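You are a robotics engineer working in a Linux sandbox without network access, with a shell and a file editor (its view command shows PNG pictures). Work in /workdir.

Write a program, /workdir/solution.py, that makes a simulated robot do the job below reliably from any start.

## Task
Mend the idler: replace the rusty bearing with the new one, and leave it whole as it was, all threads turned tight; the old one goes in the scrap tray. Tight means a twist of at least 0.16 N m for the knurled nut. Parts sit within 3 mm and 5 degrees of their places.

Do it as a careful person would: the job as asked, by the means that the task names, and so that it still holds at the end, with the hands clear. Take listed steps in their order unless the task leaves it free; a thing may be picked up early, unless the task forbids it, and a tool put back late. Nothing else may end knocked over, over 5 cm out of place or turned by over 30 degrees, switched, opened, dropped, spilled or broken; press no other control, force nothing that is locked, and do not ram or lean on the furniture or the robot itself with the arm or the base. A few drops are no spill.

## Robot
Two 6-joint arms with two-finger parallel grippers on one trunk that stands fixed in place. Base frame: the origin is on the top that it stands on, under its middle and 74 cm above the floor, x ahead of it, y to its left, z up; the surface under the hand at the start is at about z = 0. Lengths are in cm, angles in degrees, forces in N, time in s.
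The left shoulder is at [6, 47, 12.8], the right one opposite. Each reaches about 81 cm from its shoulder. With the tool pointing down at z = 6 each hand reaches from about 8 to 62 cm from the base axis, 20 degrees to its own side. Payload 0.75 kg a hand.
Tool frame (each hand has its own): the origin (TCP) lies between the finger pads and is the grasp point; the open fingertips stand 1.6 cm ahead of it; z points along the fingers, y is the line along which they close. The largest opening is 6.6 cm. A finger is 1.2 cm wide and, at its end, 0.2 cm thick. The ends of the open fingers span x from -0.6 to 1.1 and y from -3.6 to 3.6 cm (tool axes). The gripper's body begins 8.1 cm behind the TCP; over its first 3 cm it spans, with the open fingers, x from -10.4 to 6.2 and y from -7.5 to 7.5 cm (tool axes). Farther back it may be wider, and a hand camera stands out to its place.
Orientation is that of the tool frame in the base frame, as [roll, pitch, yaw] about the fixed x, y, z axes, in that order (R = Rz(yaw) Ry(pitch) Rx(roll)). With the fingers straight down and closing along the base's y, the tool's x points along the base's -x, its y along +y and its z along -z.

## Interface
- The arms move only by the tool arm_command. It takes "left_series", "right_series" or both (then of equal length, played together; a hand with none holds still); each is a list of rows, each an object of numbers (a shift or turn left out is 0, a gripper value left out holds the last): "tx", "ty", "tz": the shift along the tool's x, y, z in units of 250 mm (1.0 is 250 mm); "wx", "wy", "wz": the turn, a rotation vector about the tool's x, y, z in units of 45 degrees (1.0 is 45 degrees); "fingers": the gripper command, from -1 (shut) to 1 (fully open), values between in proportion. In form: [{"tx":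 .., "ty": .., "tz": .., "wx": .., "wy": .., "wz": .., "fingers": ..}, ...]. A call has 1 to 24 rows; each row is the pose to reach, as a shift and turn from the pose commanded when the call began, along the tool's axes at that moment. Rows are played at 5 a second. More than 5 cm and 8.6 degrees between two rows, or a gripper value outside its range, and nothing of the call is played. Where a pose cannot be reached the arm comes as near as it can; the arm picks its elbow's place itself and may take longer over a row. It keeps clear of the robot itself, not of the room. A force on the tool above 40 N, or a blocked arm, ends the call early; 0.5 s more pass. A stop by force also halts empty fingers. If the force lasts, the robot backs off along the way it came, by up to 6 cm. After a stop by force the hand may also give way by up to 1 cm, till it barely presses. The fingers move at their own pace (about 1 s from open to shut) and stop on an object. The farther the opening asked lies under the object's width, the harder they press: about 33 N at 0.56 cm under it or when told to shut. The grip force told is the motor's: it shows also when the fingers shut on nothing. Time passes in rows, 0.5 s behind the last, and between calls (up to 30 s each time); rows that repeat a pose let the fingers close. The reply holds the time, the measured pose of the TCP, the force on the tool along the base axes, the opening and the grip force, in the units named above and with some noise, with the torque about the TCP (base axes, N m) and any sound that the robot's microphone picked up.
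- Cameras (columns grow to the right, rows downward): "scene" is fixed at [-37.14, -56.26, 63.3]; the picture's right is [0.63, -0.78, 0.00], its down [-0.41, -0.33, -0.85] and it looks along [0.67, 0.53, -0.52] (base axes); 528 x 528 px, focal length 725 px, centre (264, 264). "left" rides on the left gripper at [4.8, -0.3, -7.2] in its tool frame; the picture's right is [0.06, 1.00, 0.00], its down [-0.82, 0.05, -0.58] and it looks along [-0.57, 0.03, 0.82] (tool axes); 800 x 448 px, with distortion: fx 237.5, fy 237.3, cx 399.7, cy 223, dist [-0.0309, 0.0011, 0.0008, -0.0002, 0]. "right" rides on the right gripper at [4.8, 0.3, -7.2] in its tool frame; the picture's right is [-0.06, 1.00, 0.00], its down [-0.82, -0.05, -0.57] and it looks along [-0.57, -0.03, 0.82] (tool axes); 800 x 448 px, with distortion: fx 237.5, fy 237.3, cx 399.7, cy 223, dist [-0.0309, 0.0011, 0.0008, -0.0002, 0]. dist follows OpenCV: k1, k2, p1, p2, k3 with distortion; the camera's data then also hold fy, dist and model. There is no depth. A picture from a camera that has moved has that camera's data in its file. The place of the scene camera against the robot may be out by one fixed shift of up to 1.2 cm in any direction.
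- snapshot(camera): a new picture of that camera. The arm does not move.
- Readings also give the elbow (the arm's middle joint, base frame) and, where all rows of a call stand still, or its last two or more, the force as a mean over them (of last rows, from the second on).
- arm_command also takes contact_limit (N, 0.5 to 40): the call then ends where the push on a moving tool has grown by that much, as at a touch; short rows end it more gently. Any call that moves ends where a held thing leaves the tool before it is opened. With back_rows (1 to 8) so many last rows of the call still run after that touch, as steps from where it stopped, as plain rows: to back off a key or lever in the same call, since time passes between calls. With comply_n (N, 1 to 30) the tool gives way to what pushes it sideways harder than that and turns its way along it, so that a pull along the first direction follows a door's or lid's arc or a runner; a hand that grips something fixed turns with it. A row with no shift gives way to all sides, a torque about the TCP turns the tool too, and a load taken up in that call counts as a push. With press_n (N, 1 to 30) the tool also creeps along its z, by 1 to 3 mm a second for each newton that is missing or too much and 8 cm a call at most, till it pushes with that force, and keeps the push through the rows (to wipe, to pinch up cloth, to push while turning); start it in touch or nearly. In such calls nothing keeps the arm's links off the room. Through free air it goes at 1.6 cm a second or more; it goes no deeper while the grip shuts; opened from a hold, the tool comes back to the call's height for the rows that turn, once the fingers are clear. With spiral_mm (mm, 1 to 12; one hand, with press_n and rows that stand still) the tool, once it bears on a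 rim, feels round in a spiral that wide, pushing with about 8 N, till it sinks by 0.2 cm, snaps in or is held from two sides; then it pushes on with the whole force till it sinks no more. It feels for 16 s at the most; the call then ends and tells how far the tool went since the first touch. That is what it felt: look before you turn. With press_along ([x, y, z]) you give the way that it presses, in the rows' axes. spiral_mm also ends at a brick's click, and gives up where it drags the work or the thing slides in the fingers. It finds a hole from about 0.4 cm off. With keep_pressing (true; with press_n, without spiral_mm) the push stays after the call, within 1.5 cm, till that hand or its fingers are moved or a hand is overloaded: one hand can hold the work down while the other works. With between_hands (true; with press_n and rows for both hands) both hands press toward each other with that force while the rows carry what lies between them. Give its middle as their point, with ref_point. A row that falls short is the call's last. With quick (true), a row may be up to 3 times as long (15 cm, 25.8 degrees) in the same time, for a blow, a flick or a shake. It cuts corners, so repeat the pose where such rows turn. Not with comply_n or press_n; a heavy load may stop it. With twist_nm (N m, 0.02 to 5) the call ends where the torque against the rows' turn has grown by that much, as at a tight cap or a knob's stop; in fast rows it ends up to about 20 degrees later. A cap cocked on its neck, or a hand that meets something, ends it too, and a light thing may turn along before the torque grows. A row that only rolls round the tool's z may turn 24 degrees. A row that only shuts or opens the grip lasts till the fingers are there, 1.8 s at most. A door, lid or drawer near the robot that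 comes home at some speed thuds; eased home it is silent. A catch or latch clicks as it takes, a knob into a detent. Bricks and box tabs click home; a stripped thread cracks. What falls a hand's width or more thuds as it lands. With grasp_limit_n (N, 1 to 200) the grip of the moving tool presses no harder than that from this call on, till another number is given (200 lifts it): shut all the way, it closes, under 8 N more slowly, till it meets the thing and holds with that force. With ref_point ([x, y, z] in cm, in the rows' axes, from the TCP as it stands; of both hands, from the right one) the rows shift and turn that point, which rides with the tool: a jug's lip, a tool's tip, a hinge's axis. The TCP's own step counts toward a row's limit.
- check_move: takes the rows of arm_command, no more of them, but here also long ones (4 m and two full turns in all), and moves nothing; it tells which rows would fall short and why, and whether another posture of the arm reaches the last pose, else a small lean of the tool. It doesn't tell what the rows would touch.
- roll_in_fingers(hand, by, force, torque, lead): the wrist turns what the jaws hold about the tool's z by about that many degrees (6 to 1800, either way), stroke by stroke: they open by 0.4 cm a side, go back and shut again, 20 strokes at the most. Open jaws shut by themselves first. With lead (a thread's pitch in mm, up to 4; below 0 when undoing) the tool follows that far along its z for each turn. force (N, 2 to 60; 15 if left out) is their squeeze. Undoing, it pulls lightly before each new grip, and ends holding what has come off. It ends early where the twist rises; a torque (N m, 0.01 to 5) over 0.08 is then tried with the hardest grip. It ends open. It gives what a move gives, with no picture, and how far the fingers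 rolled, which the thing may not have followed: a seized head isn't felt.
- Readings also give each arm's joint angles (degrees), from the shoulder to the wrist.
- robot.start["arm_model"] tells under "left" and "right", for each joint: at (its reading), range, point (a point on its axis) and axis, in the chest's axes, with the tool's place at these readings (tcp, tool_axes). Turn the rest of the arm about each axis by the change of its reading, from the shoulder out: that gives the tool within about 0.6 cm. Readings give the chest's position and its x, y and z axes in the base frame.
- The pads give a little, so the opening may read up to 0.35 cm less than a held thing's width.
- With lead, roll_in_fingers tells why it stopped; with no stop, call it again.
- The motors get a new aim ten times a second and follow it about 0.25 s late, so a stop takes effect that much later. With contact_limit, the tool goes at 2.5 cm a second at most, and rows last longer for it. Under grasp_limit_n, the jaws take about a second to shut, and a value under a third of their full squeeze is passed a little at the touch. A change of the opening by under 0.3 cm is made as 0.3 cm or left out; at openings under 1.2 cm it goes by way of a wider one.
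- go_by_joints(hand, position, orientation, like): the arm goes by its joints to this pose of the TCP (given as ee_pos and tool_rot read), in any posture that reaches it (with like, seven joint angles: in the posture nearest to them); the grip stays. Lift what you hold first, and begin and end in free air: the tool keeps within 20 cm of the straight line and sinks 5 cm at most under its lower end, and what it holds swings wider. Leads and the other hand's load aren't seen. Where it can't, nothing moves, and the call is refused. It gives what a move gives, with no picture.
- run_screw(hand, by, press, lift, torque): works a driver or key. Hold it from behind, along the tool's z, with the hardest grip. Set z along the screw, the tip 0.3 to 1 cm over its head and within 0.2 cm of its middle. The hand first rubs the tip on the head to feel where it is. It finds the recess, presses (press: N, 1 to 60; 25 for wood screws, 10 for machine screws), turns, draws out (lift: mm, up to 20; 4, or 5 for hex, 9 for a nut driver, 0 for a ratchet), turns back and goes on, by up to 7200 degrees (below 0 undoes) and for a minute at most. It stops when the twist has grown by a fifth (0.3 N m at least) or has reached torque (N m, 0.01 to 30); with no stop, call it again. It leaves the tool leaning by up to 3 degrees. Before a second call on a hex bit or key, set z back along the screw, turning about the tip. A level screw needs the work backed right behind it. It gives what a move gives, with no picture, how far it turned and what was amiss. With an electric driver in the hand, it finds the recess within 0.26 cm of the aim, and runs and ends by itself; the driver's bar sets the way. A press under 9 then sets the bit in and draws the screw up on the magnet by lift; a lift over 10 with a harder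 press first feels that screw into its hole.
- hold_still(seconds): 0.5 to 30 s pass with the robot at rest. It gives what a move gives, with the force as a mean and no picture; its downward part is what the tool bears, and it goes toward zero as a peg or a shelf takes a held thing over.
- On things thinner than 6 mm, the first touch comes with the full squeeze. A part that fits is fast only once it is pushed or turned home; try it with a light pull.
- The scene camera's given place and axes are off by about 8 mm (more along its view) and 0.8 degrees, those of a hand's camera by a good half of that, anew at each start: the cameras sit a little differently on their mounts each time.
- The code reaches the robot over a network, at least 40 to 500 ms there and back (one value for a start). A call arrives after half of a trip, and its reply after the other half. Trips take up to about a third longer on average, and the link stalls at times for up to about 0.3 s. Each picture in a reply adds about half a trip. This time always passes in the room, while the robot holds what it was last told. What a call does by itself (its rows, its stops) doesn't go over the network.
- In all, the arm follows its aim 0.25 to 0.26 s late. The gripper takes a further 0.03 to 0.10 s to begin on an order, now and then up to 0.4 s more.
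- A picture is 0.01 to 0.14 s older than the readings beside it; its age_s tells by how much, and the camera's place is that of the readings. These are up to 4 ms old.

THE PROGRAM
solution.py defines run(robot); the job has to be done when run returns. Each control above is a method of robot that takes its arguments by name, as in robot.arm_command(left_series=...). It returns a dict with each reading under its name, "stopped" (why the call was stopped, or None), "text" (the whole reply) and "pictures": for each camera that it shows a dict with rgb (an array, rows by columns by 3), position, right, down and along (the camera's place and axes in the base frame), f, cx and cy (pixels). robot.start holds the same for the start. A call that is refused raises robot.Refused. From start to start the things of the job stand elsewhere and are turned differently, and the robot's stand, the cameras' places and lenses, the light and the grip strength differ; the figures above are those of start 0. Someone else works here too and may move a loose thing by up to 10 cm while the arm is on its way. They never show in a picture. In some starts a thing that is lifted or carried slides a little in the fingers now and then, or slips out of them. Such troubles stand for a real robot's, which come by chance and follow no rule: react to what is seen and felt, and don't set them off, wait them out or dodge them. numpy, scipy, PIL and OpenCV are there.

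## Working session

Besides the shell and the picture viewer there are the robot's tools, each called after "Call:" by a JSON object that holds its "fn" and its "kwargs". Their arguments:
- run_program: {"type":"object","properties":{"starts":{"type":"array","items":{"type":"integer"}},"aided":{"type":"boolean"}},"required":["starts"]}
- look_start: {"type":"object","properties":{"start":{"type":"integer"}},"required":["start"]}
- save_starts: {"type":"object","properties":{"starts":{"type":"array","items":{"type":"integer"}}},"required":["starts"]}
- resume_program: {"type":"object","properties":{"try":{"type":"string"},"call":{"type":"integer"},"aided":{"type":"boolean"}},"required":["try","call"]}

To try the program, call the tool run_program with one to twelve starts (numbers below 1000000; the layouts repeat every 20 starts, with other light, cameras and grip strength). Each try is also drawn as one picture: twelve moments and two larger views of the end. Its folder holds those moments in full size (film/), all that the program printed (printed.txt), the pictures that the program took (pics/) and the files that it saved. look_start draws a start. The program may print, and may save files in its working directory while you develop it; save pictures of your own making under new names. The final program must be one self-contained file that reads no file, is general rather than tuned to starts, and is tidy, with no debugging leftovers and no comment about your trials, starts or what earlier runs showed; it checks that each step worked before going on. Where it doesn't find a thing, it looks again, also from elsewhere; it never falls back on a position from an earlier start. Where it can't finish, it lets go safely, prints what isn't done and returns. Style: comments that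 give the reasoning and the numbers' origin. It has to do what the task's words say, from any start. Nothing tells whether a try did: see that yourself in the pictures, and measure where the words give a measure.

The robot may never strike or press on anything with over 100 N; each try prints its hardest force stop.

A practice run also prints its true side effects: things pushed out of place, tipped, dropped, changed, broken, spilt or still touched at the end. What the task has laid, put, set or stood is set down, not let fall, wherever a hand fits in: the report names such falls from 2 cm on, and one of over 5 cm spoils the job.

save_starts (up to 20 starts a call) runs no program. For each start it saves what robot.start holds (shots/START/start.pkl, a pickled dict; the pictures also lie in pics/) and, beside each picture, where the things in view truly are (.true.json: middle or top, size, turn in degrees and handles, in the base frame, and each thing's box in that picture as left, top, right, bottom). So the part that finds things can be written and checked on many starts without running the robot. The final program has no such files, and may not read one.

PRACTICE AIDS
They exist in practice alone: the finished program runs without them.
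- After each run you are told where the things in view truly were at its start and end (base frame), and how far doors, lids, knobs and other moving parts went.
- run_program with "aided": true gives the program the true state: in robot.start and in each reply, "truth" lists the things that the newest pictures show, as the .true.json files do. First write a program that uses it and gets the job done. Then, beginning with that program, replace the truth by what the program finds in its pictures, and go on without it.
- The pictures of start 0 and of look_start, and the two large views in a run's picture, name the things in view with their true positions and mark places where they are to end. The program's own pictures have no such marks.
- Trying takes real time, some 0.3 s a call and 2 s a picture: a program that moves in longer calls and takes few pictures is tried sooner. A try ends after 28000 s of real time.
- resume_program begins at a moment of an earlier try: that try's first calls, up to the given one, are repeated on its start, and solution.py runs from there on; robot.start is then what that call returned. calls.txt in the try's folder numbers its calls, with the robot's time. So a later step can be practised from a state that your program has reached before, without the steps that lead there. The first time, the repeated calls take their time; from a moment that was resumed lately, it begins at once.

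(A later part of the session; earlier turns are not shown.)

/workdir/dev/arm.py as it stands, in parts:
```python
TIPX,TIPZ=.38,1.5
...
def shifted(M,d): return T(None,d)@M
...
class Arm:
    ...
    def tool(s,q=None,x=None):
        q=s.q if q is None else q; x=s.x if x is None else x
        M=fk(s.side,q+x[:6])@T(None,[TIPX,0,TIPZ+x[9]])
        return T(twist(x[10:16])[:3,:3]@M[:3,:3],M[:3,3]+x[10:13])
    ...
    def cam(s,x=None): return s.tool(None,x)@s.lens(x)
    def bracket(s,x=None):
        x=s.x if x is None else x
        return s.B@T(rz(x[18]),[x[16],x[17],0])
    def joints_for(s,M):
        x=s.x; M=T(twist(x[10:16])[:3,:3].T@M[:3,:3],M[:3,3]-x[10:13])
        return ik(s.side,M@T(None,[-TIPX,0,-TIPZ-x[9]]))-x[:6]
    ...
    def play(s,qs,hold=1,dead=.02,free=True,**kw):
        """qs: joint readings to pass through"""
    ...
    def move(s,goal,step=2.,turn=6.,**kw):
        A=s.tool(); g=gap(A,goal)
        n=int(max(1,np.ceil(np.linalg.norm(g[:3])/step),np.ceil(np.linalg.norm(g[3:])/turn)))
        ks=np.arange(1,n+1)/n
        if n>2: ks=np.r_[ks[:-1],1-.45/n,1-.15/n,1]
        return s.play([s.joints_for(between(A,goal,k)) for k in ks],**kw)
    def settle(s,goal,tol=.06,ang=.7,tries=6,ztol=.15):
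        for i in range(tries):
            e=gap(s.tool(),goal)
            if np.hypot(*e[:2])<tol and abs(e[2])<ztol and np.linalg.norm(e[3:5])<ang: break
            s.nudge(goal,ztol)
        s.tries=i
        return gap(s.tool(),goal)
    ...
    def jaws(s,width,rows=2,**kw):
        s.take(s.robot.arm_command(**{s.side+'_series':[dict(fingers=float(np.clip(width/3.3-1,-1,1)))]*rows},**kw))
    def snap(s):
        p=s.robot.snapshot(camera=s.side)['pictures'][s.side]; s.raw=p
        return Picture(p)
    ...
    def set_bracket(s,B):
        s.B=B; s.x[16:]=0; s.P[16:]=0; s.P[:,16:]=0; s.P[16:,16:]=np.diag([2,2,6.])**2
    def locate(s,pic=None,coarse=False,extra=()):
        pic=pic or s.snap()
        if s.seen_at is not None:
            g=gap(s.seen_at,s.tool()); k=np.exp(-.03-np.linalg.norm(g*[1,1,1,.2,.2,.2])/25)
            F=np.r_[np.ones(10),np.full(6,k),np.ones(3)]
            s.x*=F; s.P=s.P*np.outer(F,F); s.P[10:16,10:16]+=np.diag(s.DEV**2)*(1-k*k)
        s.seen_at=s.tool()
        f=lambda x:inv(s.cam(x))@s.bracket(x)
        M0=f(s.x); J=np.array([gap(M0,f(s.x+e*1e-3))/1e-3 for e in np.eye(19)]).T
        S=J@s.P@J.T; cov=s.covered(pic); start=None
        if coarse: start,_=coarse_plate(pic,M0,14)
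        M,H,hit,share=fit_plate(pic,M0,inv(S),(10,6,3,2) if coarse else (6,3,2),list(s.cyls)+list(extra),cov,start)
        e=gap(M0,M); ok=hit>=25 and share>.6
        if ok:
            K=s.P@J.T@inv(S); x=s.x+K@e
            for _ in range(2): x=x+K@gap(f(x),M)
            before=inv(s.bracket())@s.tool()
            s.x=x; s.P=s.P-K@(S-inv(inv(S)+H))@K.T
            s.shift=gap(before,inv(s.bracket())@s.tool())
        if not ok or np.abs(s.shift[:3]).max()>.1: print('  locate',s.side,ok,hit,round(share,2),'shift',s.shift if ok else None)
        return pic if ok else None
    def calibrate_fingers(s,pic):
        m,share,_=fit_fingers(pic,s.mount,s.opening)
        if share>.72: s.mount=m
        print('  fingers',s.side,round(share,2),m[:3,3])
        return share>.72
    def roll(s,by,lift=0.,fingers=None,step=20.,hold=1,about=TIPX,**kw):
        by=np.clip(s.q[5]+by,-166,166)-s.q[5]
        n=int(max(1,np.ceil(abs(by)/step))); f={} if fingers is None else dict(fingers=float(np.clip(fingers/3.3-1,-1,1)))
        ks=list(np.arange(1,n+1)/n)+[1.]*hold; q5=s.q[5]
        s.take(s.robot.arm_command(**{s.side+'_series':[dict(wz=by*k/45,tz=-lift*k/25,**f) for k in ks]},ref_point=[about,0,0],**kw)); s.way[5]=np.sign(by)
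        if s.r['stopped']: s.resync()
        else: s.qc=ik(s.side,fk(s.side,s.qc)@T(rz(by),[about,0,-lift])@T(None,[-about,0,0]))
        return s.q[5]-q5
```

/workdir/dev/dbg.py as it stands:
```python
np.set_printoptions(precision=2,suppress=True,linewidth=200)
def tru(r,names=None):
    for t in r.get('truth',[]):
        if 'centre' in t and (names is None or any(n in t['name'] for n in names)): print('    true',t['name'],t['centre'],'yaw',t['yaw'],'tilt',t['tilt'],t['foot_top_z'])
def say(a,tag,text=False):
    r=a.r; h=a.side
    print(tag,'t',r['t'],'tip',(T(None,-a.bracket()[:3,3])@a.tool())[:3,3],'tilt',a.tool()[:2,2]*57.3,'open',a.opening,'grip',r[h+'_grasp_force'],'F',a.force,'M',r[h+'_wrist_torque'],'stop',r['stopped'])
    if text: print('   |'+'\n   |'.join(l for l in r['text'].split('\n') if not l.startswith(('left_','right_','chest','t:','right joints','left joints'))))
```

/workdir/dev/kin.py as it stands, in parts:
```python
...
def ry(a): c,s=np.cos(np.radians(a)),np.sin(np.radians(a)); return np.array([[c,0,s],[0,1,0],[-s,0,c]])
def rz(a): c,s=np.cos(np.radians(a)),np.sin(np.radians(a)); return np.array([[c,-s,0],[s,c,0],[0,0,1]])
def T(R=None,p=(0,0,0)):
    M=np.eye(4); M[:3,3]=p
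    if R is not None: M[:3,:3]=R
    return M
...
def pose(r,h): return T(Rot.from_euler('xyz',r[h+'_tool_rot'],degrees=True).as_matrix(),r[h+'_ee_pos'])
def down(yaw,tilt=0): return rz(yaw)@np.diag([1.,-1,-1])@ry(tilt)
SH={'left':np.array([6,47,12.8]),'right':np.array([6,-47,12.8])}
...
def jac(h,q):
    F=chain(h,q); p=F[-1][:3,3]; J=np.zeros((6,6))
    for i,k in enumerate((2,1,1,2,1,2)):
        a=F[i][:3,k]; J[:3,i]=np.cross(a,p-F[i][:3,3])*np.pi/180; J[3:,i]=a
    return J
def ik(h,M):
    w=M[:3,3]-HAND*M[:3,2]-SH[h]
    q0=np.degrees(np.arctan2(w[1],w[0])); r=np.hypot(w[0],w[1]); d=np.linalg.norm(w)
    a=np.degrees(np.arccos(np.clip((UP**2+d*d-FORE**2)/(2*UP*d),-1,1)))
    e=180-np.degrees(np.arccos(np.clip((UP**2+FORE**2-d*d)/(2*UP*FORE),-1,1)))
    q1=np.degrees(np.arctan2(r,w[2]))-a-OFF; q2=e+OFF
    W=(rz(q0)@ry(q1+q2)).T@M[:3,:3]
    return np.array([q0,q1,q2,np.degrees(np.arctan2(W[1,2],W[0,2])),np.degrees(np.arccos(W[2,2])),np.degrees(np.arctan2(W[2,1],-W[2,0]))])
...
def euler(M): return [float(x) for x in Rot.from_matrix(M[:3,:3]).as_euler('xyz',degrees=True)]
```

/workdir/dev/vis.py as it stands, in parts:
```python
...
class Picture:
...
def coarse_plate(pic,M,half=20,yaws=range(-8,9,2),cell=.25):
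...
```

View /workdir/runs/010_start0/film.png

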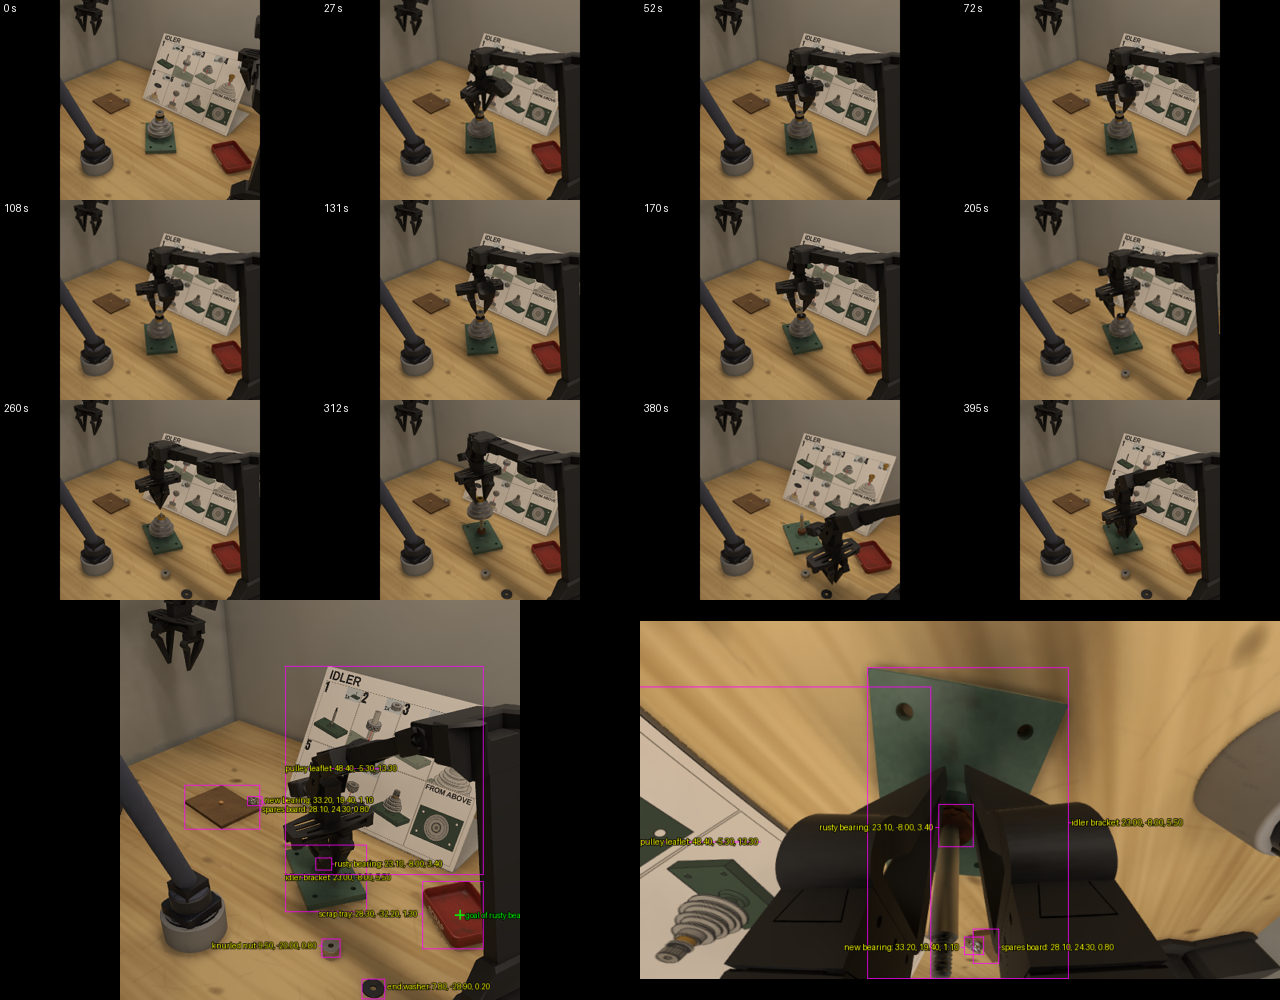

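```bash
cd /workdir && cat > dev/lm.py <<'EOF'
import sys,cv2,numpy as np,pickle
# usage: lm.py log out scale cols x0,y0,x1,y1 idx...
L=pickle.load(open(sys.argv[1],'rb'))
if len(sys.argv)==2: print([(i,l['tag']) for i,l in enumerate(L)]); sys.exit()
out,sc,cols,box=sys.argv[2],float(sys.argv[3]),int(sys.argv[4]),sys.argv[5]
ims=[]
for i in map(int,sys.argv[6:]):
    im=L[i]['p']['rgb'][...,::-1].copy()
    if box!='-':
        x0,y0,x1,y1=map(int,box.split(',')); im=im[y0:y1,x0:x1]
    im=cv2.resize(im,None,fx=sc,fy=sc,interpolation=cv2.INTER_CUBIC if sc>=1 else cv2.INTER_AREA)
    cv2.putText(im,f"{i} {L[i]['tag']}",(3,14),0,.45,(0,255,255),1); ims.append(im)
while len(ims)%cols: ims.append(ims[0]*0)
cv2.imwrite(out,np.vstack([np.hstack(ims[i:i+cols]) for i in range(0,len(ims),cols)]))
EOF
python3 dev/lm.py runs/010_start0/log.pkl
```

```text
[(0, 'above nut'), (1, 'wound'), (2, 'shut nut'), (3, 'nut held'), (4, 'nut over table'), (5, 'nut parked'), (6, 'before washer'), (7, 'near washer'), (8, 'at washer'), (9, 'shut washer'), (10, 'washer held'), (11, 'washer over table'), (12, 'washer parked'), (13, 'before bush'), (14, 'near bush'), (15, 'at bush'), (16, 'shut bush'), (17, 'bush held'), (18, 'bush over table'), (19, 'bush parked'), (20, 'before pulley'), (21, 'near pulley'), (22, 'at pulley'), (23, 'shut pulley'), (24, 'pulley held'), (25, 'pulley over table'), (26, 'pulley parked'), (27, 'before rusty'), (28, 'near rusty'), (29, 'at rusty'), (30, 'shut rusty'), (31, 'rusty held'), (32, 'rusty over table'), (33, 'rusty parked'), (34, 'bare'), (35, 'bare'), (36, 'bare'), (37, 'bare')]
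```

```bash
cd /workdir && python3 dev/lm.py runs/010_start0/log.pkl tmp/a.png 1.6 4 290,60,510,290 3 5 7 9 10 14 16 21 24 26 27 28 29 34 35 36
```

```text
(no output)
```

View /workdir/tmp/a.png

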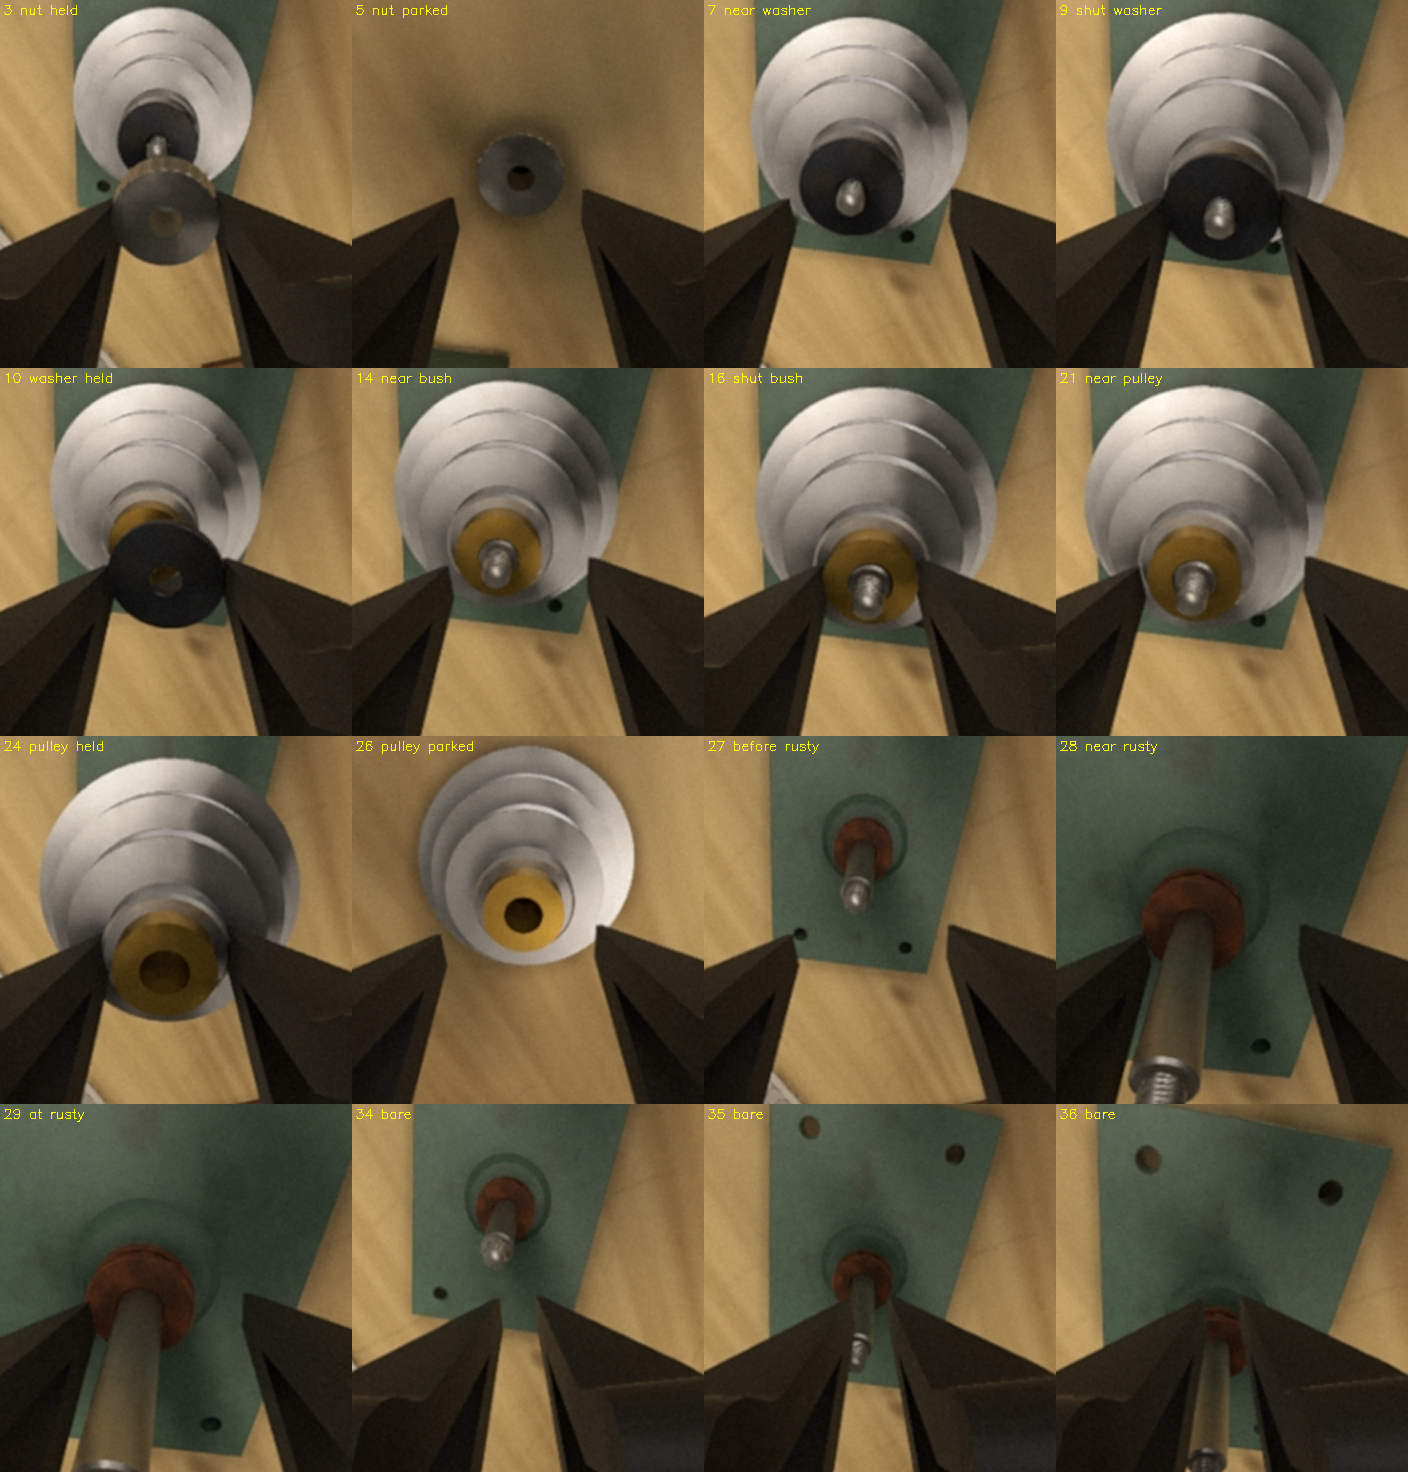

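```bash
cd /workdir && cat > dev/t12.py <<'EOF'
exec(open('dev/kin.py').read())
np.set_printoptions(precision=2,suppress=True,linewidth=200)
L=pickle.load(open('runs/007_start0/log.pkl','rb'))
h='right'
for i,(tag,qc,q,t,f) in enumerate(L):
    if 15<i<36 or 48<i<66: print(i,'lag',(qc-q)[[1,2,4]],'F',rz(-q[0])@np.array(f))
L=pickle.load(open('runs/003_start0/log.pkl','rb'))
print(type(L),len(L)); print(L[0] if isinstance(L,list) else L.keys())
EOF
python3 dev/t12.py | cut -c1-900; cat dev/exp1.py
```

```text
16 lag [-0.11  0.12  0.16] F [-1.82 -0.53  2.7 ]
17 lag [-0.06  0.2   0.18] F [ 2.09 -1.11  3.7 ]
18 lag [-0.02  0.14  0.22] F [ 0.37 -1.08  3.  ]
19 lag [-0.21  0.35  0.06] F [-0.66 -0.45  2.6 ]
20 lag [-0.43  0.17 -0.27] F [-0.56  0.11  2.7 ]
21 lag [-0.53 -0.07 -0.29] F [ 3.06 -0.58  3.4 ]
22 lag [-0.72 -0.18 -0.38] F [-4.67  0.82 -1.2 ]
23 lag [-0.89 -0.26 -0.46] F [-3.56  0.59 -0.8 ]
24 lag [-1.06 -0.36 -0.43] F [-8.03 -1.03 -4.7 ]
25 lag [-1.18 -0.52 -0.39] F [-6.28  0.65 -3.9 ]
26 lag [-1.33 -0.67 -0.22] F [-2.31  0.35 -3.9 ]
27 lag [-1.5  -0.62 -0.39] F [-4.15  0.88 -5.  ]
28 lag [-1.65 -0.7  -0.2 ] F [ 1.51  0.81 -3.7 ]
29 lag [-1.81 -0.56 -0.14] F [ 2.28  0.75 -2.9 ]
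30 lag [-2.   -0.53 -0.33] F [-0.18  0.6  -5.  ]
31 lag [-2.11 -0.67 -0.25] F [-0.11  0.66 -5.6 ]
32 lag [-2.23 -0.59 -0.17] F [ 5.51  0.38 -3.1 ]
33 lag [-2.33 -0.58 -0.26] F [-1.1   1.18 -6.2 ]
34 lag [-2.23 -0.68 -0.22] F [ 2.38  0.12 -5.3 ]
35 lag [-2.09 -0.84 -0.01] F [ 2.98  0.32 -4.6 ]
49 lag [-1.99 -0.86  0.17] F [ 8.87  0.82 -0.3 ]
50 lag [-1.83 -0.69  0.35] F [ 0.76  0.98 -5.9 ]
51 lag [-1.73 -0.59  0.46] F [16.22 -0.74  5.4 ]
52 lag [-1.5  -0.53  0.52] F [11.08 -0.85  1.  ]
53 lag [-1.35 -0.4   0.36] F [ 6.1  -1.96  0.  ]
54 lag [-1.26 -0.22  0.41] F [ 8.97 -0.63  2.9 ]
55 lag [-1.11 -0.15  0.36] F [ 2.35 -0.59  1.3 ]
56 lag [-0.95 -0.02  0.37] F [ 5.94 -0.37  3.4 ]
57 lag [-0.77  0.11 -0.07] F [ 0.49 -1.14  0.6 ]
58 lag [-0.63 -0.13  0.07] F [3.84 0.4  4.1 ]
59 lag [-0.45 -0.32  0.21] F [ 6.16 -1.36  5.2 ]
60 lag [-0.31 -0.21  0.33] F [ 3.74 -0.81  4.4 ]
61 lag [-0.12 -0.45  0.41] F [ 4.56 -0.09  5.2 ]
62 lag [ 0.01 -0.33  0.39] F [ 1.34 -0.63  3.7 ]
63 lag [ 0.1  -0.2   0.26] F [ 2.64 -0.54  4.5 ]
64 lag [ 0.05 -0.13  0.3 ] F [-0.17 -0.62  2.8 ]
65 lag [-0.03  0.02  0.24] F [ 1.38 -0.36  3.8 ]
<class 'list'> 121
{'cmd': array([[-0.39, -0.92, -0.  , 22.5 ],
       [-0.92,  0.39, -0.  , -7.5 ],
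       [ 0.  ,  0.  , -1.  , 19.  ],
       [ 0.  ,  0.  ,  0.  ,  1.  ]]), 'qc': array([67.33, 13.61, 79.39,  0.  , 86.99, -0.  ]), 'r': {'stopped': None, 'text': "t: 4.3\nleft_ee_pos: [39.62, 46.99, 25.64]\nleft_tool_rot: [179.7, -0.6, -179.9]\nleft_force: [2.3, 0.4, 2.4]\nleft_mean force: [2.63, 0.74, 3.1]\nleft_wrist_torque: [-0.03, 0.34, -0.02]\nleft_opening: 6.61\nleft_grasp_force: 0.2\nleft_joint angles: [0.2, -3.9, 0.0, 89.2, -0.3, 95.3, 0.2]\nleft_elbow: [9.91, 47.01, 43.12]\nright_ee_pos: [22.57, -7.3, 17.63]\nright_tool_rot: [-179.9, -1.8, -112.6]\nright_force: [6.9, 13.4, 4.4]\nright_mean force: [6.22, 12.66, 4.3]\nright_wrist_torque: [-0.3, 0.13, 0.02]\nright_opening: 6.61\nright_grasp_force: 0.1\nright_joint angles: [67.4, 15.5, 0.0, 79.3, -0.1, 87.0, -0.1]\nright_elbow: [11.29, -34.3, 40.09]\nright joints allow a turn about the tool's z of: [170.0, -170.0]\nchest position: [-0.01, 0.01, 12.82]\nchest axes: [[
        [139, 109,  65],
        [138, 109,  65],
        ...,
        [154, 127,  81],
        [155, 127,  83],
        [155, 128,  83]],

       [[134, 105,  61],
        [137, 108,  64],
        [136, 108,  63],
        ...,
        [154, 127,  81],
        [153, 126,  81],
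        [150, 123,  78]],

       [[131, 103,  58],
        [134, 105,  61],
        [136, 107,  63],
        ...,
        [151, 125,  79],
        [152, 125,  79],
        [150, 122,  78]],

       ...,

       [[ 27,  24,  20],
        [ 27,  24,  21],
        [ 29,  24,  21],
        ...,
        [ 23,  20,  18],
        [ 23,  21,  16],
        [ 23,  23,  17]],

       [[ 26,  23,  20],
        [ 25,  22,  21],
        [ 27,  23,  20],
        ...,
        [ 23,  22,  17],
        [ 25,  24,  21],
        [ 25,  25,  21]],

       [[ 26,  24,  22],
        [ 27,  23,  22],
        [ 26,  22,  19],
        ...,
        [ 27,  25,  18],
        [ 28,  26,  23],
        [ 24,  22,  21]]], shape=(448, 800, 3), dtype=uint8)}, 'tag': '', 'h': 'right'}
def run(robot):
    np.set_printoptions(precision=2,suppress=True,linewidth=200)
    TR={t['name']:t for t in robot.start['truth']}
    c=np.array(TR['knurled nut']['centre'])
    h='right' if c[1]<0 else 'left'
    az=np.degrees(np.arctan2(*(c-SH[h])[1::-1]))
    log=[]
    M=T(down(az+180),[c[0],c[1],27])
    r=robot.go_by_joints(hand=h,position=list(map(float,M[:3,3])),orientation=euler(M))
    print(r['text'])
    cmd=M
    def step(qs,pic=True,tag=''):
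        nonlocal cmd
        Ms=[fk(h,q) for q in qs]
        r=robot.arm_command(**{h+'_series':[row(cmd,m) for m in Ms]})
        cmd=Ms[-1]
        p=robot.snapshot(camera=h)['pictures'][h] if pic else None
        log.append(dict(cmd=cmd,qc=qs[-1],r=r,pic=p,tag=tag,h=h))
        q=ik(h,pose(r,h)); tau=jac(h,q).T@np.r_[np.array(r[h+'_force'])*180/np.pi/100,r[h+'_wrist_torque']]
        print(tag,'cmd',qs[-1]-q0,'q',q-q0,'tau',tau,r['stopped'])
    qa=ik(h,M); q0=ik(h,T(down(az+180),[c[0],c[1],19]))
    step([qa+(q0-qa)*k/6 for k in range(1,7)]+[q0]*2)
    for j in range(6):
        for a in [.25,.5,.75,1,1.5,2,3,2.5,2,1.5,1,.5,0,-.5,-1,-2,-3,-2,-1,0]:
            q=q0.copy(); q[j]+=a*(1 if j<3 else 1.5)
            step([q]*3,tag=f'j{j}')
    pickle.dump(log,open('log.pkl','wb'))
```

```bash
cd /workdir && cat > dev/t12.py <<'EOF'
exec(open('dev/kin.py').read())
np.set_printoptions(precision=2,suppress=True,linewidth=200)
L=pickle.load(open('runs/003_start0/log.pkl','rb'))
h='right'
for i,l in enumerate(L):
    r=l['r']; q=ik(h,pose(r,h)); F=np.array(r.get(h+'_mean force',r[h+'_force']))
    tau=jac(h,q).T@np.r_[F*180/np.pi/100,r[h+'_wrist_torque']]
    if 20<i<61 or i<8 or 80<i<92: print(i,l['tag'],'lag',l['qc']-q,'tau',tau,'F',rz(-q[0])@F)
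EOF
python3 dev/t12.py | cut -c1-200
```

```text
0  lag [-0.06 -1.88  0.07  0.1   0.01  0.  ] tau [-0.35 -0.84 -4.1  -0.17 -2.46 -0.02] F [14.08 -0.88  4.3 ]
1 j0 lag [ 0.02 -1.96  0.06  0.09  0.   -0.17] tau [-0.4  -0.52 -3.81 -0.2  -2.42 -0.02] F [13.79 -0.98  3.46]
2 j0 lag [ 0.05 -1.93  0.03 -0.    0.   -0.08] tau [-0.16 -0.39 -3.49 -0.18 -2.6   0.  ] F [12.33 -0.38  1.92]
3 j0 lag [ 0.12 -1.95  0.04 -0.    0.01 -0.06] tau [-0.28 -0.45 -3.63 -0.24 -2.63 -0.05] F [12.79 -0.76  2.25]
4 j0 lag [ 0.13 -1.87 -0.11 -0.    0.08 -0.1 ] tau [-0.33 -0.61 -4.05 -0.21 -2.84  0.  ] F [14.03 -0.76  2.85]
5 j0 lag [ 0.09 -1.86 -0.14 -0.    0.09 -0.14] tau [-0.26 -0.63 -4.4  -0.22 -3.1  -0.02] F [15.31 -0.64  3.02]
6 j0 lag [ 0.09 -1.87 -0.11 -0.   -0.01 -0.04] tau [-0.27  0.16 -2.36 -0.25 -2.14 -0.04] F [ 9.2  -0.72 -0.07]
7 j0 lag [ 0.23 -1.87 -0.12 -0.   -0.11 -0.1 ] tau [-0.2   0.73 -1.11 -0.15 -1.47 -0.02] F [ 5.87 -0.51 -1.72]
21 j1 lag [ 0.19 -1.66 -0.32 -0.1   0.12  0.07] tau [-0.21 -0.1  -2.82 -0.2  -2.36 -0.04] F [10.28 -0.57  0.62]
22 j1 lag [ 0.18 -1.4  -0.33 -0.1   0.13  0.06] tau [-0.32 -0.04 -2.11 -0.26 -1.58 -0.06] F [ 8.12 -0.88  1.04]
23 j1 lag [ 0.08 -1.17 -0.3   0.1   0.12 -0.05] tau [-0.28  0.2  -0.59 -0.08 -0.63 -0.04] F [ 2.69 -0.75 -0.38]
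24 j1 lag [ 0.08 -0.89 -0.34  0.1   0.13 -0.06] tau [-0.05  0.58  1.06  0.03  0.26 -0.03] F [-2.95 -0.18 -2.39]
25 j1 lag [ 0.09 -0.42 -0.3  -0.    0.02 -0.04] tau [-0.14 -0.37  0.44 -0.11  0.53 -0.02] F [-2.69 -0.38  0.54]
26 j1 lag [ 0.01 -0.29 -0.39  0.09 -0.02 -0.12] tau [-0.06  0.43  2.85 -0.    1.83 -0.  ] F [-10.11  -0.14  -2.4 ]
27 j1 lag [-0.   -0.1  -0.27  0.09  0.07 -0.14] tau [-0.14 -1.3  -0.12 -0.02  0.36  0.02] F [-3.31 -0.27  1.99]
28 j1 lag [ 0.02 -0.65 -0.21 -0.01 -0.03 -0.11] tau [ 0.15 -0.44 -0.05 -0.04  0.01  0.01] F [-1.29  0.34  0.33]
29 j1 lag [ 0.06 -1.03 -0.41 -0.   -0.05 -0.07] tau [-0.08  0.92  2.01  0.08  0.81  0.07] F [-5.83 -0.03 -3.38]
30 j1 lag [ 0.06 -1.53 -0.41 -0.   -0.05 -0.07] tau [ 0.11  0.94 -0.03  0.14 -0.28  0.01] F [ 2.97  0.29 -1.17]
31 j1 lag [ 0.06 -2.05 -0.33 -0.   -0.22 -0.07] tau [-0.15  2.37  2.51 -0.    0.42 -0.  ] F [-4.02 -0.35 -6.56]
32 j1 lag [ 0.04 -2.47 -0.32 -0.   -0.01 -0.08] tau [-0.19  0.96 -2.01 -0.21 -2.13 -0.01] F [10.21 -0.49 -1.52]
33 j1 lag [ 0.04 -2.5  -0.28 -0.   -0.03 -0.09] tau [-0.3   1.2  -1.7  -0.06 -1.9  -0.01] F [ 9.82 -0.71 -1.66]
34 j1 lag [ 0.01 -2.3  -0.23  0.1   0.02 -0.13] tau [-0.24  0.4  -3.27 -0.05 -2.48 -0.02] F [14.13 -0.61  1.41]
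35 j1 lag [ 0.   -2.29 -0.2   0.1  -0.01 -0.13] tau [-0.02 -0.24 -4.22 -0.09 -3.08 -0.02] F [15.74 -0.1   2.55]
36 j1 lag [-0.01 -2.48 -0.21  0.1  -0.01 -0.15] tau [-0.21  1.3  -1.43 -0.   -1.91 -0.01] F [ 8.83 -0.53 -2.19]
37 j1 lag [-0.02 -2.34 -0.24 -0.1  -0.03 -0.14] tau [ 0.16  0.78 -2.39 -0.02 -2.35 -0.01] F [11.17  0.37 -0.37]
38 j1 lag [-0.   -1.36 -0.21  0.1   0.07 -0.14] tau [-0.18  0.26 -0.89  0.   -1.   -0.02] F [ 3.87 -0.47 -0.55]
39 j1 lag [-0.03 -0.34 -0.24  0.    0.08 -0.15] tau [-0.1  -0.94 -0.72 -0.09  0.06  0.02] F [ 0.38 -0.19  2.58]
40 j1 lag [-0.06 -0.28 -0.26 -0.1   0.13 -0.18] tau [ 0.1  -0.68  0.59  0.1   0.69 -0.  ] F [-4.32  0.23  0.59]
41 j2 lag [-0.06 -0.31 -0.04 -0.1   0.1  -0.18] tau [ 0.1  -1.84 -2.07  0.06 -0.49  0.  ] F [3.19 0.25 5.06]
42 j2 lag [-0.03 -0.28  0.01 -0.1   0.16 -0.15] tau [ 0.15 -1.89 -1.96  0.1  -0.58  0.01] F [2.38 0.37 4.48]
43 j2 lag [-0.05 -0.26  0.07 -0.1   0.14 -0.18] tau [ 0.13 -1.93 -1.91  0.09 -0.54  0.01] F [2.03 0.34 4.46]
44 j2 lag [-0.01 -0.27 -0.11 -0.1   0.18 -0.14] tau [-0.05 -1.78 -2.17  0.01 -0.69  0.01] F [ 3.58 -0.1   4.66]
45 j2 lag [-0.07 -0.28 -0.03 -0.01  0.11 -0.2 ] tau [-0.03 -1.92 -2.06 -0.   -0.4   0.03] F [ 2.98 -0.    5.28]
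46 j2 lag [-0.09 -0.32 -0.01 -0.01  0.14 -0.21] tau [ 0.16 -1.85 -1.77  0.12 -0.31 -0.01] F [1.93 0.36 4.71]
47 j2 lag [-0.07 -0.37  0.12  0.09  0.15 -0.21] tau [-0.18 -1.9  -1.88 -0.02 -0.29  0.06] F [ 2.32 -0.3   5.08]
48 j2 lag [-0.06 -0.37 -0.37 -0.01  0.15 -0.18] tau [-0.32 -0.03  1.89 -0.24  1.42  0.03] F [-7.3  -0.71 -0.78]
49 j2 lag [-0.14 -0.37 -0.92 -0.01  0.19 -0.17] tau [-0.17  1.17  3.95 -0.01  2.42  0.01] F [-11.87  -0.38  -3.83]
50 j2 lag [-0.16 -0.39 -1.05 -0.01  0.24 -0.19] tau [ 0.25  1.36  4.38  0.05  2.69 -0.04] F [-12.93   0.51  -4.3 ]
51 j2 lag [-0.16 -0.43 -1.08  0.19  0.21 -0.19] tau [-0.26  1.31  4.52 -0.03  2.73  0.01] F [-13.79  -0.57  -4.66]
52 j2 lag [-0.13 -0.38 -0.94  0.1   0.22 -0.17] tau [-0.01  1.33  4.27 -0.09  2.34  0.02] F [-13.15   0.04  -5.36]
53 j2 lag [-0.16 -0.38 -1.05  0.1   0.13 -0.19] tau [0.26 1.03 3.19 0.05 2.14 0.03] F [-9.14  0.68 -2.81]
54 j2 lag [-0.15 -0.43 -0.94  0.1   0.07 -0.09] tau [0.15 1.5  4.51 0.   2.67 0.  ] F [-13.37   0.36  -5.24]
55 j2 lag [-0.11 -0.37 -0.81 -0.    0.08 -0.04] tau [-0.03  1.44  4.83 -0.1   3.04  0.02] F [-14.69  -0.02  -5.16]
56 j2 lag [-0.09 -0.44 -0.7   0.    0.05 -0.02] tau [0.16 1.44 4.79 0.03 2.91 0.06] F [-14.83   0.51  -5.73]
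57 j2 lag [-0.11 -0.38 -0.53 -0.   -0.19  0.06] tau [ 0.22  1.58  4.41  0.16  2.84 -0.01] F [-12.59   0.49  -5.02]
58 j2 lag [-0.09 -0.44 -0.19 -0.    0.04  0.08] tau [-0.02 -1.8  -2.32 -0.01 -0.66 -0.01] F [ 4.4  -0.06  5.38]
59 j2 lag [-0.09 -0.41 -0.07 -0.1   0.18  0.09] tau [ 0.27 -1.83 -2.32  0.08 -0.99  0.05] F [3.77 0.75 4.28]
60 j2 lag [-0.11 -0.4  -0.12  0.    0.22  0.06] tau [-0.1  -1.76 -2.35  0.01 -1.09 -0.  ] F [ 4.01 -0.24  3.98]
81 j4 lag [-0.1  -0.43 -0.36  0.1   0.07  0.07] tau [-0.12  0.52  2.43 -0.16  1.37  0.02] F [-8.34 -0.22 -3.01]
82 j4 lag [-0.13 -0.46 -0.24  0.1  -0.35  0.04] tau [-0.05  0.86  2.82  0.03  1.78 -0.  ] F [-8.46 -0.1  -2.92]
83 j4 lag [-0.06 -0.46 -0.25  0.    0.24  0.11] tau [ 0.05 -0.8  -0.63 -0.04 -0.14  0.01] F [0.18 0.14 1.63]
84 j4 lag [-0.08 -0.52 -0.13  0.    0.04  0.09] tau [ 0.12 -0.44  0.73  0.08  0.53  0.01] F [-4.4  0.3 -0.4]
85 j4 lag [-0.08 -0.48 -0.26  0.    0.4   0.09] tau [ 0.04 -1.53 -2.42  0.02 -1.25  0.03] F [4.93 0.16 3.6 ]
86 j4 lag [-0.11 -0.51 -0.21 -0.1   0.12  0.07] tau [ 0.19 -0.4   0.36  0.04  0.25  0.01] F [-2.82  0.48 -0.19]
87 j4 lag [-0.07 -0.49 -0.4   0.01  0.6   0.1 ] tau [-0.05 -1.18 -2.15 -0.05 -1.21  0.  ] F [ 4.85 -0.13  2.81]
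88 j4 lag [-0.1  -0.49 -0.36  0.01  0.    0.07] tau [-0.08 -0.59 -0.57  0.03  0.13 -0.03] F [ 0.98 -0.23  2.27]
89 j4 lag [-0.1  -0.49 -0.43  0.    0.32  0.07] tau [-0.14 -1.3  -1.87 -0.16 -0.45  0.02] F [ 4.19 -0.32  4.46]
90 j4 lag [-0.09 -0.53 -0.4   0.   -0.22  0.08] tau [-0.3  -0.62  0.55 -0.11  1.02 -0.03] F [-3.38 -0.78  1.81]
91 j4 lag [-0.16 -0.44 -0.51  0.   -0.05  0.02] tau [ 0.05 -0.31  0.7  -0.09  0.94  0.  ] F [-3.17  0.12  1.03]
```

```bash
cd /workdir && python3 - <<'EOF'
s=open('dev/arm.py').read()
s=s.replace("hold=1,about=TIPX,**kw","hold=1,about=0.,**kw")
s=s.replace("        s.seen_at=s.tool()\n","        s.seen_at=s.tool(); s.P[16:,16:]+=np.diag([moved,moved,8*moved])**2\n")
s=s.replace("def locate(s,pic=None,coarse=False,extra=()):","def locate(s,pic=None,coarse=False,extra=(),moved=0.):")
s=s.replace("if coarse: start,_=coarse_plate(pic,M0,14)","if coarse: start,_=coarse_plate(pic,M0,14,range(-20,21,2))")
s=s.replace("        return pic if ok else None\n","        if not ok and not coarse: return s.locate(pic,True,extra,1.)\n        return pic if ok else None\n")
s+='''    def lower(s,goal,step=.15,slack=.22,verbose=False):
        """down to goal in steps, until something bears"""
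        z=s.tool()[2,3]; base=None
        while z>goal[2,3]+.01:
            z=max(z-step,goal[2,3]); G=shifted(goal,[0,0,z-goal[2,3]])
            s.play([s.joints_for(G)],free=False); f=s.force[2]
            if verbose: say(s,'   lower %.2f'%z)
            if s.tool()[2,3]>z+slack or s.r['stopped']: return True
        return False
'''
open('dev/arm.py','w').write(s)
EOF
cat > dev/exp7.py <<'EOF'
def run(robot):
    TR={t['name']:t for t in robot.start['truth']}; b=TR['idler bracket']; c=np.array([*b['centre'][:2],0])
    arms={h:Arm(robot,h,robot.start) for h in SH}; log=[]
    h=min(SH,key=lambda h:np.linalg.norm(c-SH[h])); a=arms[h]; o=arms['left' if h=='right' else 'right']
    az=np.degrees(np.arctan2(*(c-SH[h])[1::-1]))+180
    a.set_bracket(T(rz(b['yaw']),c))
    def look(tag,loc=True,m=None,moved=.05):
        m=m or a
        r=robot.snapshot(camera=m.side); m.raw=r['pictures'][m.side]; pic=Picture(m.raw)
        if loc: m.locate(pic,moved=moved)
        log.append(dict(tag=tag,p=m.raw,cam=m.cam(),tool=m.tool(),B=a.bracket(),open=m.opening,truth=r.get('truth'),mount=m.mount)); pickle.dump(log,open('log.pkl','wb'))
        return r
    for i,(d,dy,tl) in enumerate((((5,0,26),0,0),((3,4,19),25,0),((3,-4,19),-25,0),((0,0,14),0,0))):
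        c=a.bracket()[:3,3]
        a.move(T(down(az+dy,tl),c+rz(az)@d),3); pic=a.snap()
        if i<2: a.calibrate_fingers(pic)
        a.locate(pic,coarse=i<1)
    at=lambda z,x=0,yaw=az:T(down(yaw),a.bracket()[:3,3]+[0,0,z])@T(None,[x,0,0])
    here=lambda z,x=0:at(z,x,np.degrees(np.arctan2(a.tool()[1,0],a.tool()[0,0])))
    wind=lambda q5:a.roll(q5-a.q[5])
    a.move(at(12.5),1,fingers=4); a.settle(at(12.5)); look('above nut')
    a.move(at(10.5),.4); a.settle(at(10.45),.08,1.,3); look('at nut'); a.jaws(0,3,grasp_limit_n=200); say(a,'shut'); look('shut nut')
    a.roll(-45,step=3); say(a,'broken'); a.jaws(4,2); tru(look('broken'),['nut','brack'])
    for i in range(10):
        a.settle(here(10.5,TIPX-.05),.08,1.,3,.2); wind(165); look('wound'); a.settle(here(10.5,TIPX-.05),.08,1.,3,.2); say(a,'wound')
        a.jaws(0,3,grasp_limit_n=18); say(a,'shut')
        a.roll(-330); say(a,'rolled'); z1=a.tool()[2,3]
        if a.opening<2: return
        tru(look('rolled'),['nut','brack'])
        if i>4:
            A=a.tool()
            for k in range(1,5):
                a.play([a.joints_for(shifted(A,[0,0,.1*k]))],free=False); say(a,'   pull %d'%k)
            tru(look('pulled'),['nut','brack'])
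            if a.tool()[2,3]-z1>.3: break
            a.move(A,free=False)
        a.jaws(4,2)
    a.move(here(12,TIPX),.4);  a.move(here(14,TIPX),1); wind(0); look('nut held')
    sg=1 if h=='left' else -1
    def park(xy,z,name):
        P=lambda z:T(down(az),[*xy,z]); A=a.tool(); top=max(A[2,3],z+3)
        print(a.move(P(top),2),a.move(P(z+1.5),1.5)); look(name+' over table',0)
        a.move(P(z+.6),.4); a.lower(P(z-1),verbose=True)
        a.jaws(a.opening+1,3); a.move(shifted(a.tool(),[0,0,3]),1); tru(look(name+' parked',0),[name,'washer'] if name=='pulley' else [name])
        a.move(P(z+7),2); look(name+' from above',0); a.move(P(14),3)
    park((8,sg*20),.1,'nut')
    for name,z,w,xy,zp in (('pulley',8.,3.3,(16,sg*26) if h=='left' else (6,-30),4.1),('rusty',2.95,3.0,(0,sg*22),.15)):
        a.move(at(14),3,fingers=w+1.2); look('before '+name); a.move(at(z+3),1); look('near '+name); a.move(at(z),.5); a.settle(at(z),.08,ztol=.1); look('at '+name); say(a,'at '+name)
        a.jaws(0,3,grasp_limit_n=30); say(a,'shut'); look('shut '+name)
        top=z+(12-{'pulley':3.9,'rusty':2.8}[name])
        a.move(at(z+.5),.25,free=False); say(a,'lift')
        for zz in np.linspace(z,top,5)[1:]: a.move(at(zz),.4,free=False); say(a,'lifted')
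        a.cyls={'pulley':[(2.3,1,4),(.6,1,11)],'rusty':[(2.3,1,3),(.6,1,11)]}[name]
        tru(look(name+' held'),['washer','bush','pulley','rusty','brack'])
        if name=='pulley':
            a.move(T(down(az),[20,sg*5,28]),2); p=a.tool()[:3,3]-[0,0,4]
            for d in ((0,-sg*17,-5),(0,-sg*12,-12)):
                v=-np.array(d)/np.linalg.norm(d); x=np.cross([1,0,0],v)*-sg
                R=np.c_[x,np.cross(v,x),v]@ry(20)
                try:
                    G=T(R,p+d); print(robot.go_by_joints(hand=o.side,position=list(G[:3,3]),orientation=euler(G))['stopped']); look('under',0,o)
                except robot.Refused as e: print(e)
            G=T(down(180),[30,-sg*47,28]); robot.go_by_joints(hand=o.side,position=list(G[:3,3]),orientation=euler(G))
        park(xy,zp,name)
    a.jaws(6.6)
    for d,tl in (((0,0,14),0),((3,0,12),0),((4,0,7),0),((4,0,3),0)):
        a.move(T(down(az,tl),a.bracket()[:3,3]+rz(az)@d),2); look('bare')
EOF
cat dev/kin.py dev/vis.py dev/arm.py dev/dbg.py dev/exp7.py > solution.py
```

```text
(no output)
```

Call:
{"fn": "run_program", "kwargs": {"starts": [1], "aided": true}}

```text
start 1: the program ran to its end; ended at 285 s after 186 calls; force stops 2, the hardest at 40 N; side effects: none; picture: runs/011_start1/film.png
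truly, at the start (base frame, cm): idler bracket middle [21.3, 5.1, 5.5], turned -130.0 degrees; new bearing middle [40.4, 29.0, 1.5], turned -142.0 degrees; step pulley middle [21.3, 5.1, 6.4], turned -130.0 degrees; flanged bush middle [21.3, 5.1, 8.4], turned -130.0 degrees; end washer middle [21.3, 5.1, 9.9], turned -130.0 degrees; knurled nut middle [21.3, 5.1, 10.9], turned -130.0 degrees; scrap top [32.1, -24.5, 0.4], turned -89.0 degrees; scrap tray middle [32.1, -24.5, 1.3], turned -89.0 degrees; pulley leaflet middle [55.7, -0.7, 13.3], turned -97.0 degrees; spares board middle [42.7, 35.7, 0.8], turned -86.0 degrees
truly, at the end (base frame, cm): idler bracket middle [1.2, 21.3, 5.5], turned -128.0 degrees; step pulley middle [17.0, 25.9, 2.5], turned -130.0 degrees; flanged bush middle [17.0, 25.9, 4.5], turned -130.0 degrees; end washer middle [17.0, 25.8, 6.0], turned -131.0 degrees; scrap top [32.1, -24.5, 0.4], turned -89.0 degrees; scrap tray middle [32.1, -24.5, 1.3], turned -89.0 degrees; spares board middle [42.7, 35.7, 0.8], turned -86.0 degrees; pulley leaflet middle [55.7, -0.7, 13.3], turned -97.0 degrees
34, 0.32, -0.02] stop None
    true step pulley [17.0, 25.9, 2.5] yaw -130.0 tilt 0 [0.0, 5.0]
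    true end washer [17.0, 25.8, 6.0] yaw -131.0 tilt 0 [5.8, 6.1]
at rusty t 241.8 tip [0.03 0.04 2.98] tilt [ 0.08 -0.22] open 4.34 grip 0.0 F [ 2.2 -5.  -4.8] M [-0.05, 0.07, 0.03] stop None
shut t 243.7 tip [-0.01  0.03  2.98] tilt [ 0.17 -0.19] open 2.87 grip 33.6 F [ 1.03 -6.15 -1.05] M [0.22, -0.12, 0.06] stop None
lift t 245.3 tip [-0.12  0.32  3.05] tilt [-0.32  0.62] open 2.87 grip 32.6 F [ -3.9   9.3 -14.2] M [-0.31, -0.24, -0.06] stop None
lifted t 247.7 tip [-0.19  0.58  3.84] tilt [-0.58  2.23] open 2.87 grip 32.7 F [ -1.    6.6 -23.2] M [-0.37, -0.17, -0.03] stop None
lifted t 251.0 tip [-0.29  0.66  4.95] tilt [-1.37  3.53] open 2.86 grip 33.2 F [ -0.2  -2.5 -26.4] M [-0.34, -0.19, -0.04] stop None
lifted t 254.8 tip [-0.15  0.63  6.44] tilt [-1.53  4.76] open 2.86 grip 33.0 F [  8.9 -27.3 -19.1] M [0.32, -0.08, -0.01] stop None
lifted t 256.4 tip [-0.26  0.66  6.54] tilt [-1.99  4.9 ] open 2.86 grip 33.6 F [-2.   1.5 -5. ] M [-0.3, -0.23, 0.03] stop stopped in row 5 (left hand): the arm was blocked; the commanded pose is now the measured one
  locate left False 40 0.38 shift None
  locate left True 98 1.0 shift [-0.66  0.04 -0.04 -0.03 -0.01  0.39]
    true idler bracket [21.1, 5.7, 5.5] yaw -130.0 tilt 0 [0.0, 10.9]
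    true step pulley [17.0, 25.9, 2.5] yaw -130.0 tilt 0 [0.0, 5.0]
    true flanged bush [17.0, 25.9, 4.5] yaw -130.0 tilt 0 [3.2, 5.8]
    true end washer [17.0, 25.8, 6.0] yaw -131.0 tilt 0 [5.8, 6.1]
    true rusty bearing [21.1, 5.7, 6.9] yaw -130.0 tilt 4 [6.2, 7.5]
    true pulley leaflet [55.7, -0.7, 13.3] yaw -97.0 tilt 0 [0.0, 26.5]
None stopped in row 5 (left hand): the force on the tool passed its limit at 40 N (the readings are from after the stop); the commanded pose is now the measured one
   lower 1.98 t 265.8 tip [-19.58  16.11   2.14] tilt [ 0.66 -0.38] open 2.26 grip 33.2 F [11.1 10.3 -6.2] M [-0.55, 0.04, 0.04] stop None
   lower 1.83 t 266.8 tip [-19.59  16.12   2.14] tilt [ 0.66 -0.38] open 2.26 grip 33.3 F [ 7.4 -1.7 13.8] M [0.32, 0.0, 0.07] stop None
    true rusty bearing [1.2, 21.3, 5.6] yaw -138.0 tilt 4 [4.9, 6.3]
  locate left False 0 0.0 shift None
  locate left False 0 0.0 shift None
  locate left False 0 0.0 shift None
  locate left False 0 0.0 shift None
  locate left False 0 0.0 shift None
  locate left False 0 0.0 shift None
  locate left False 0 0.0 shift None
  locate left False 0 0.0 shift None
```

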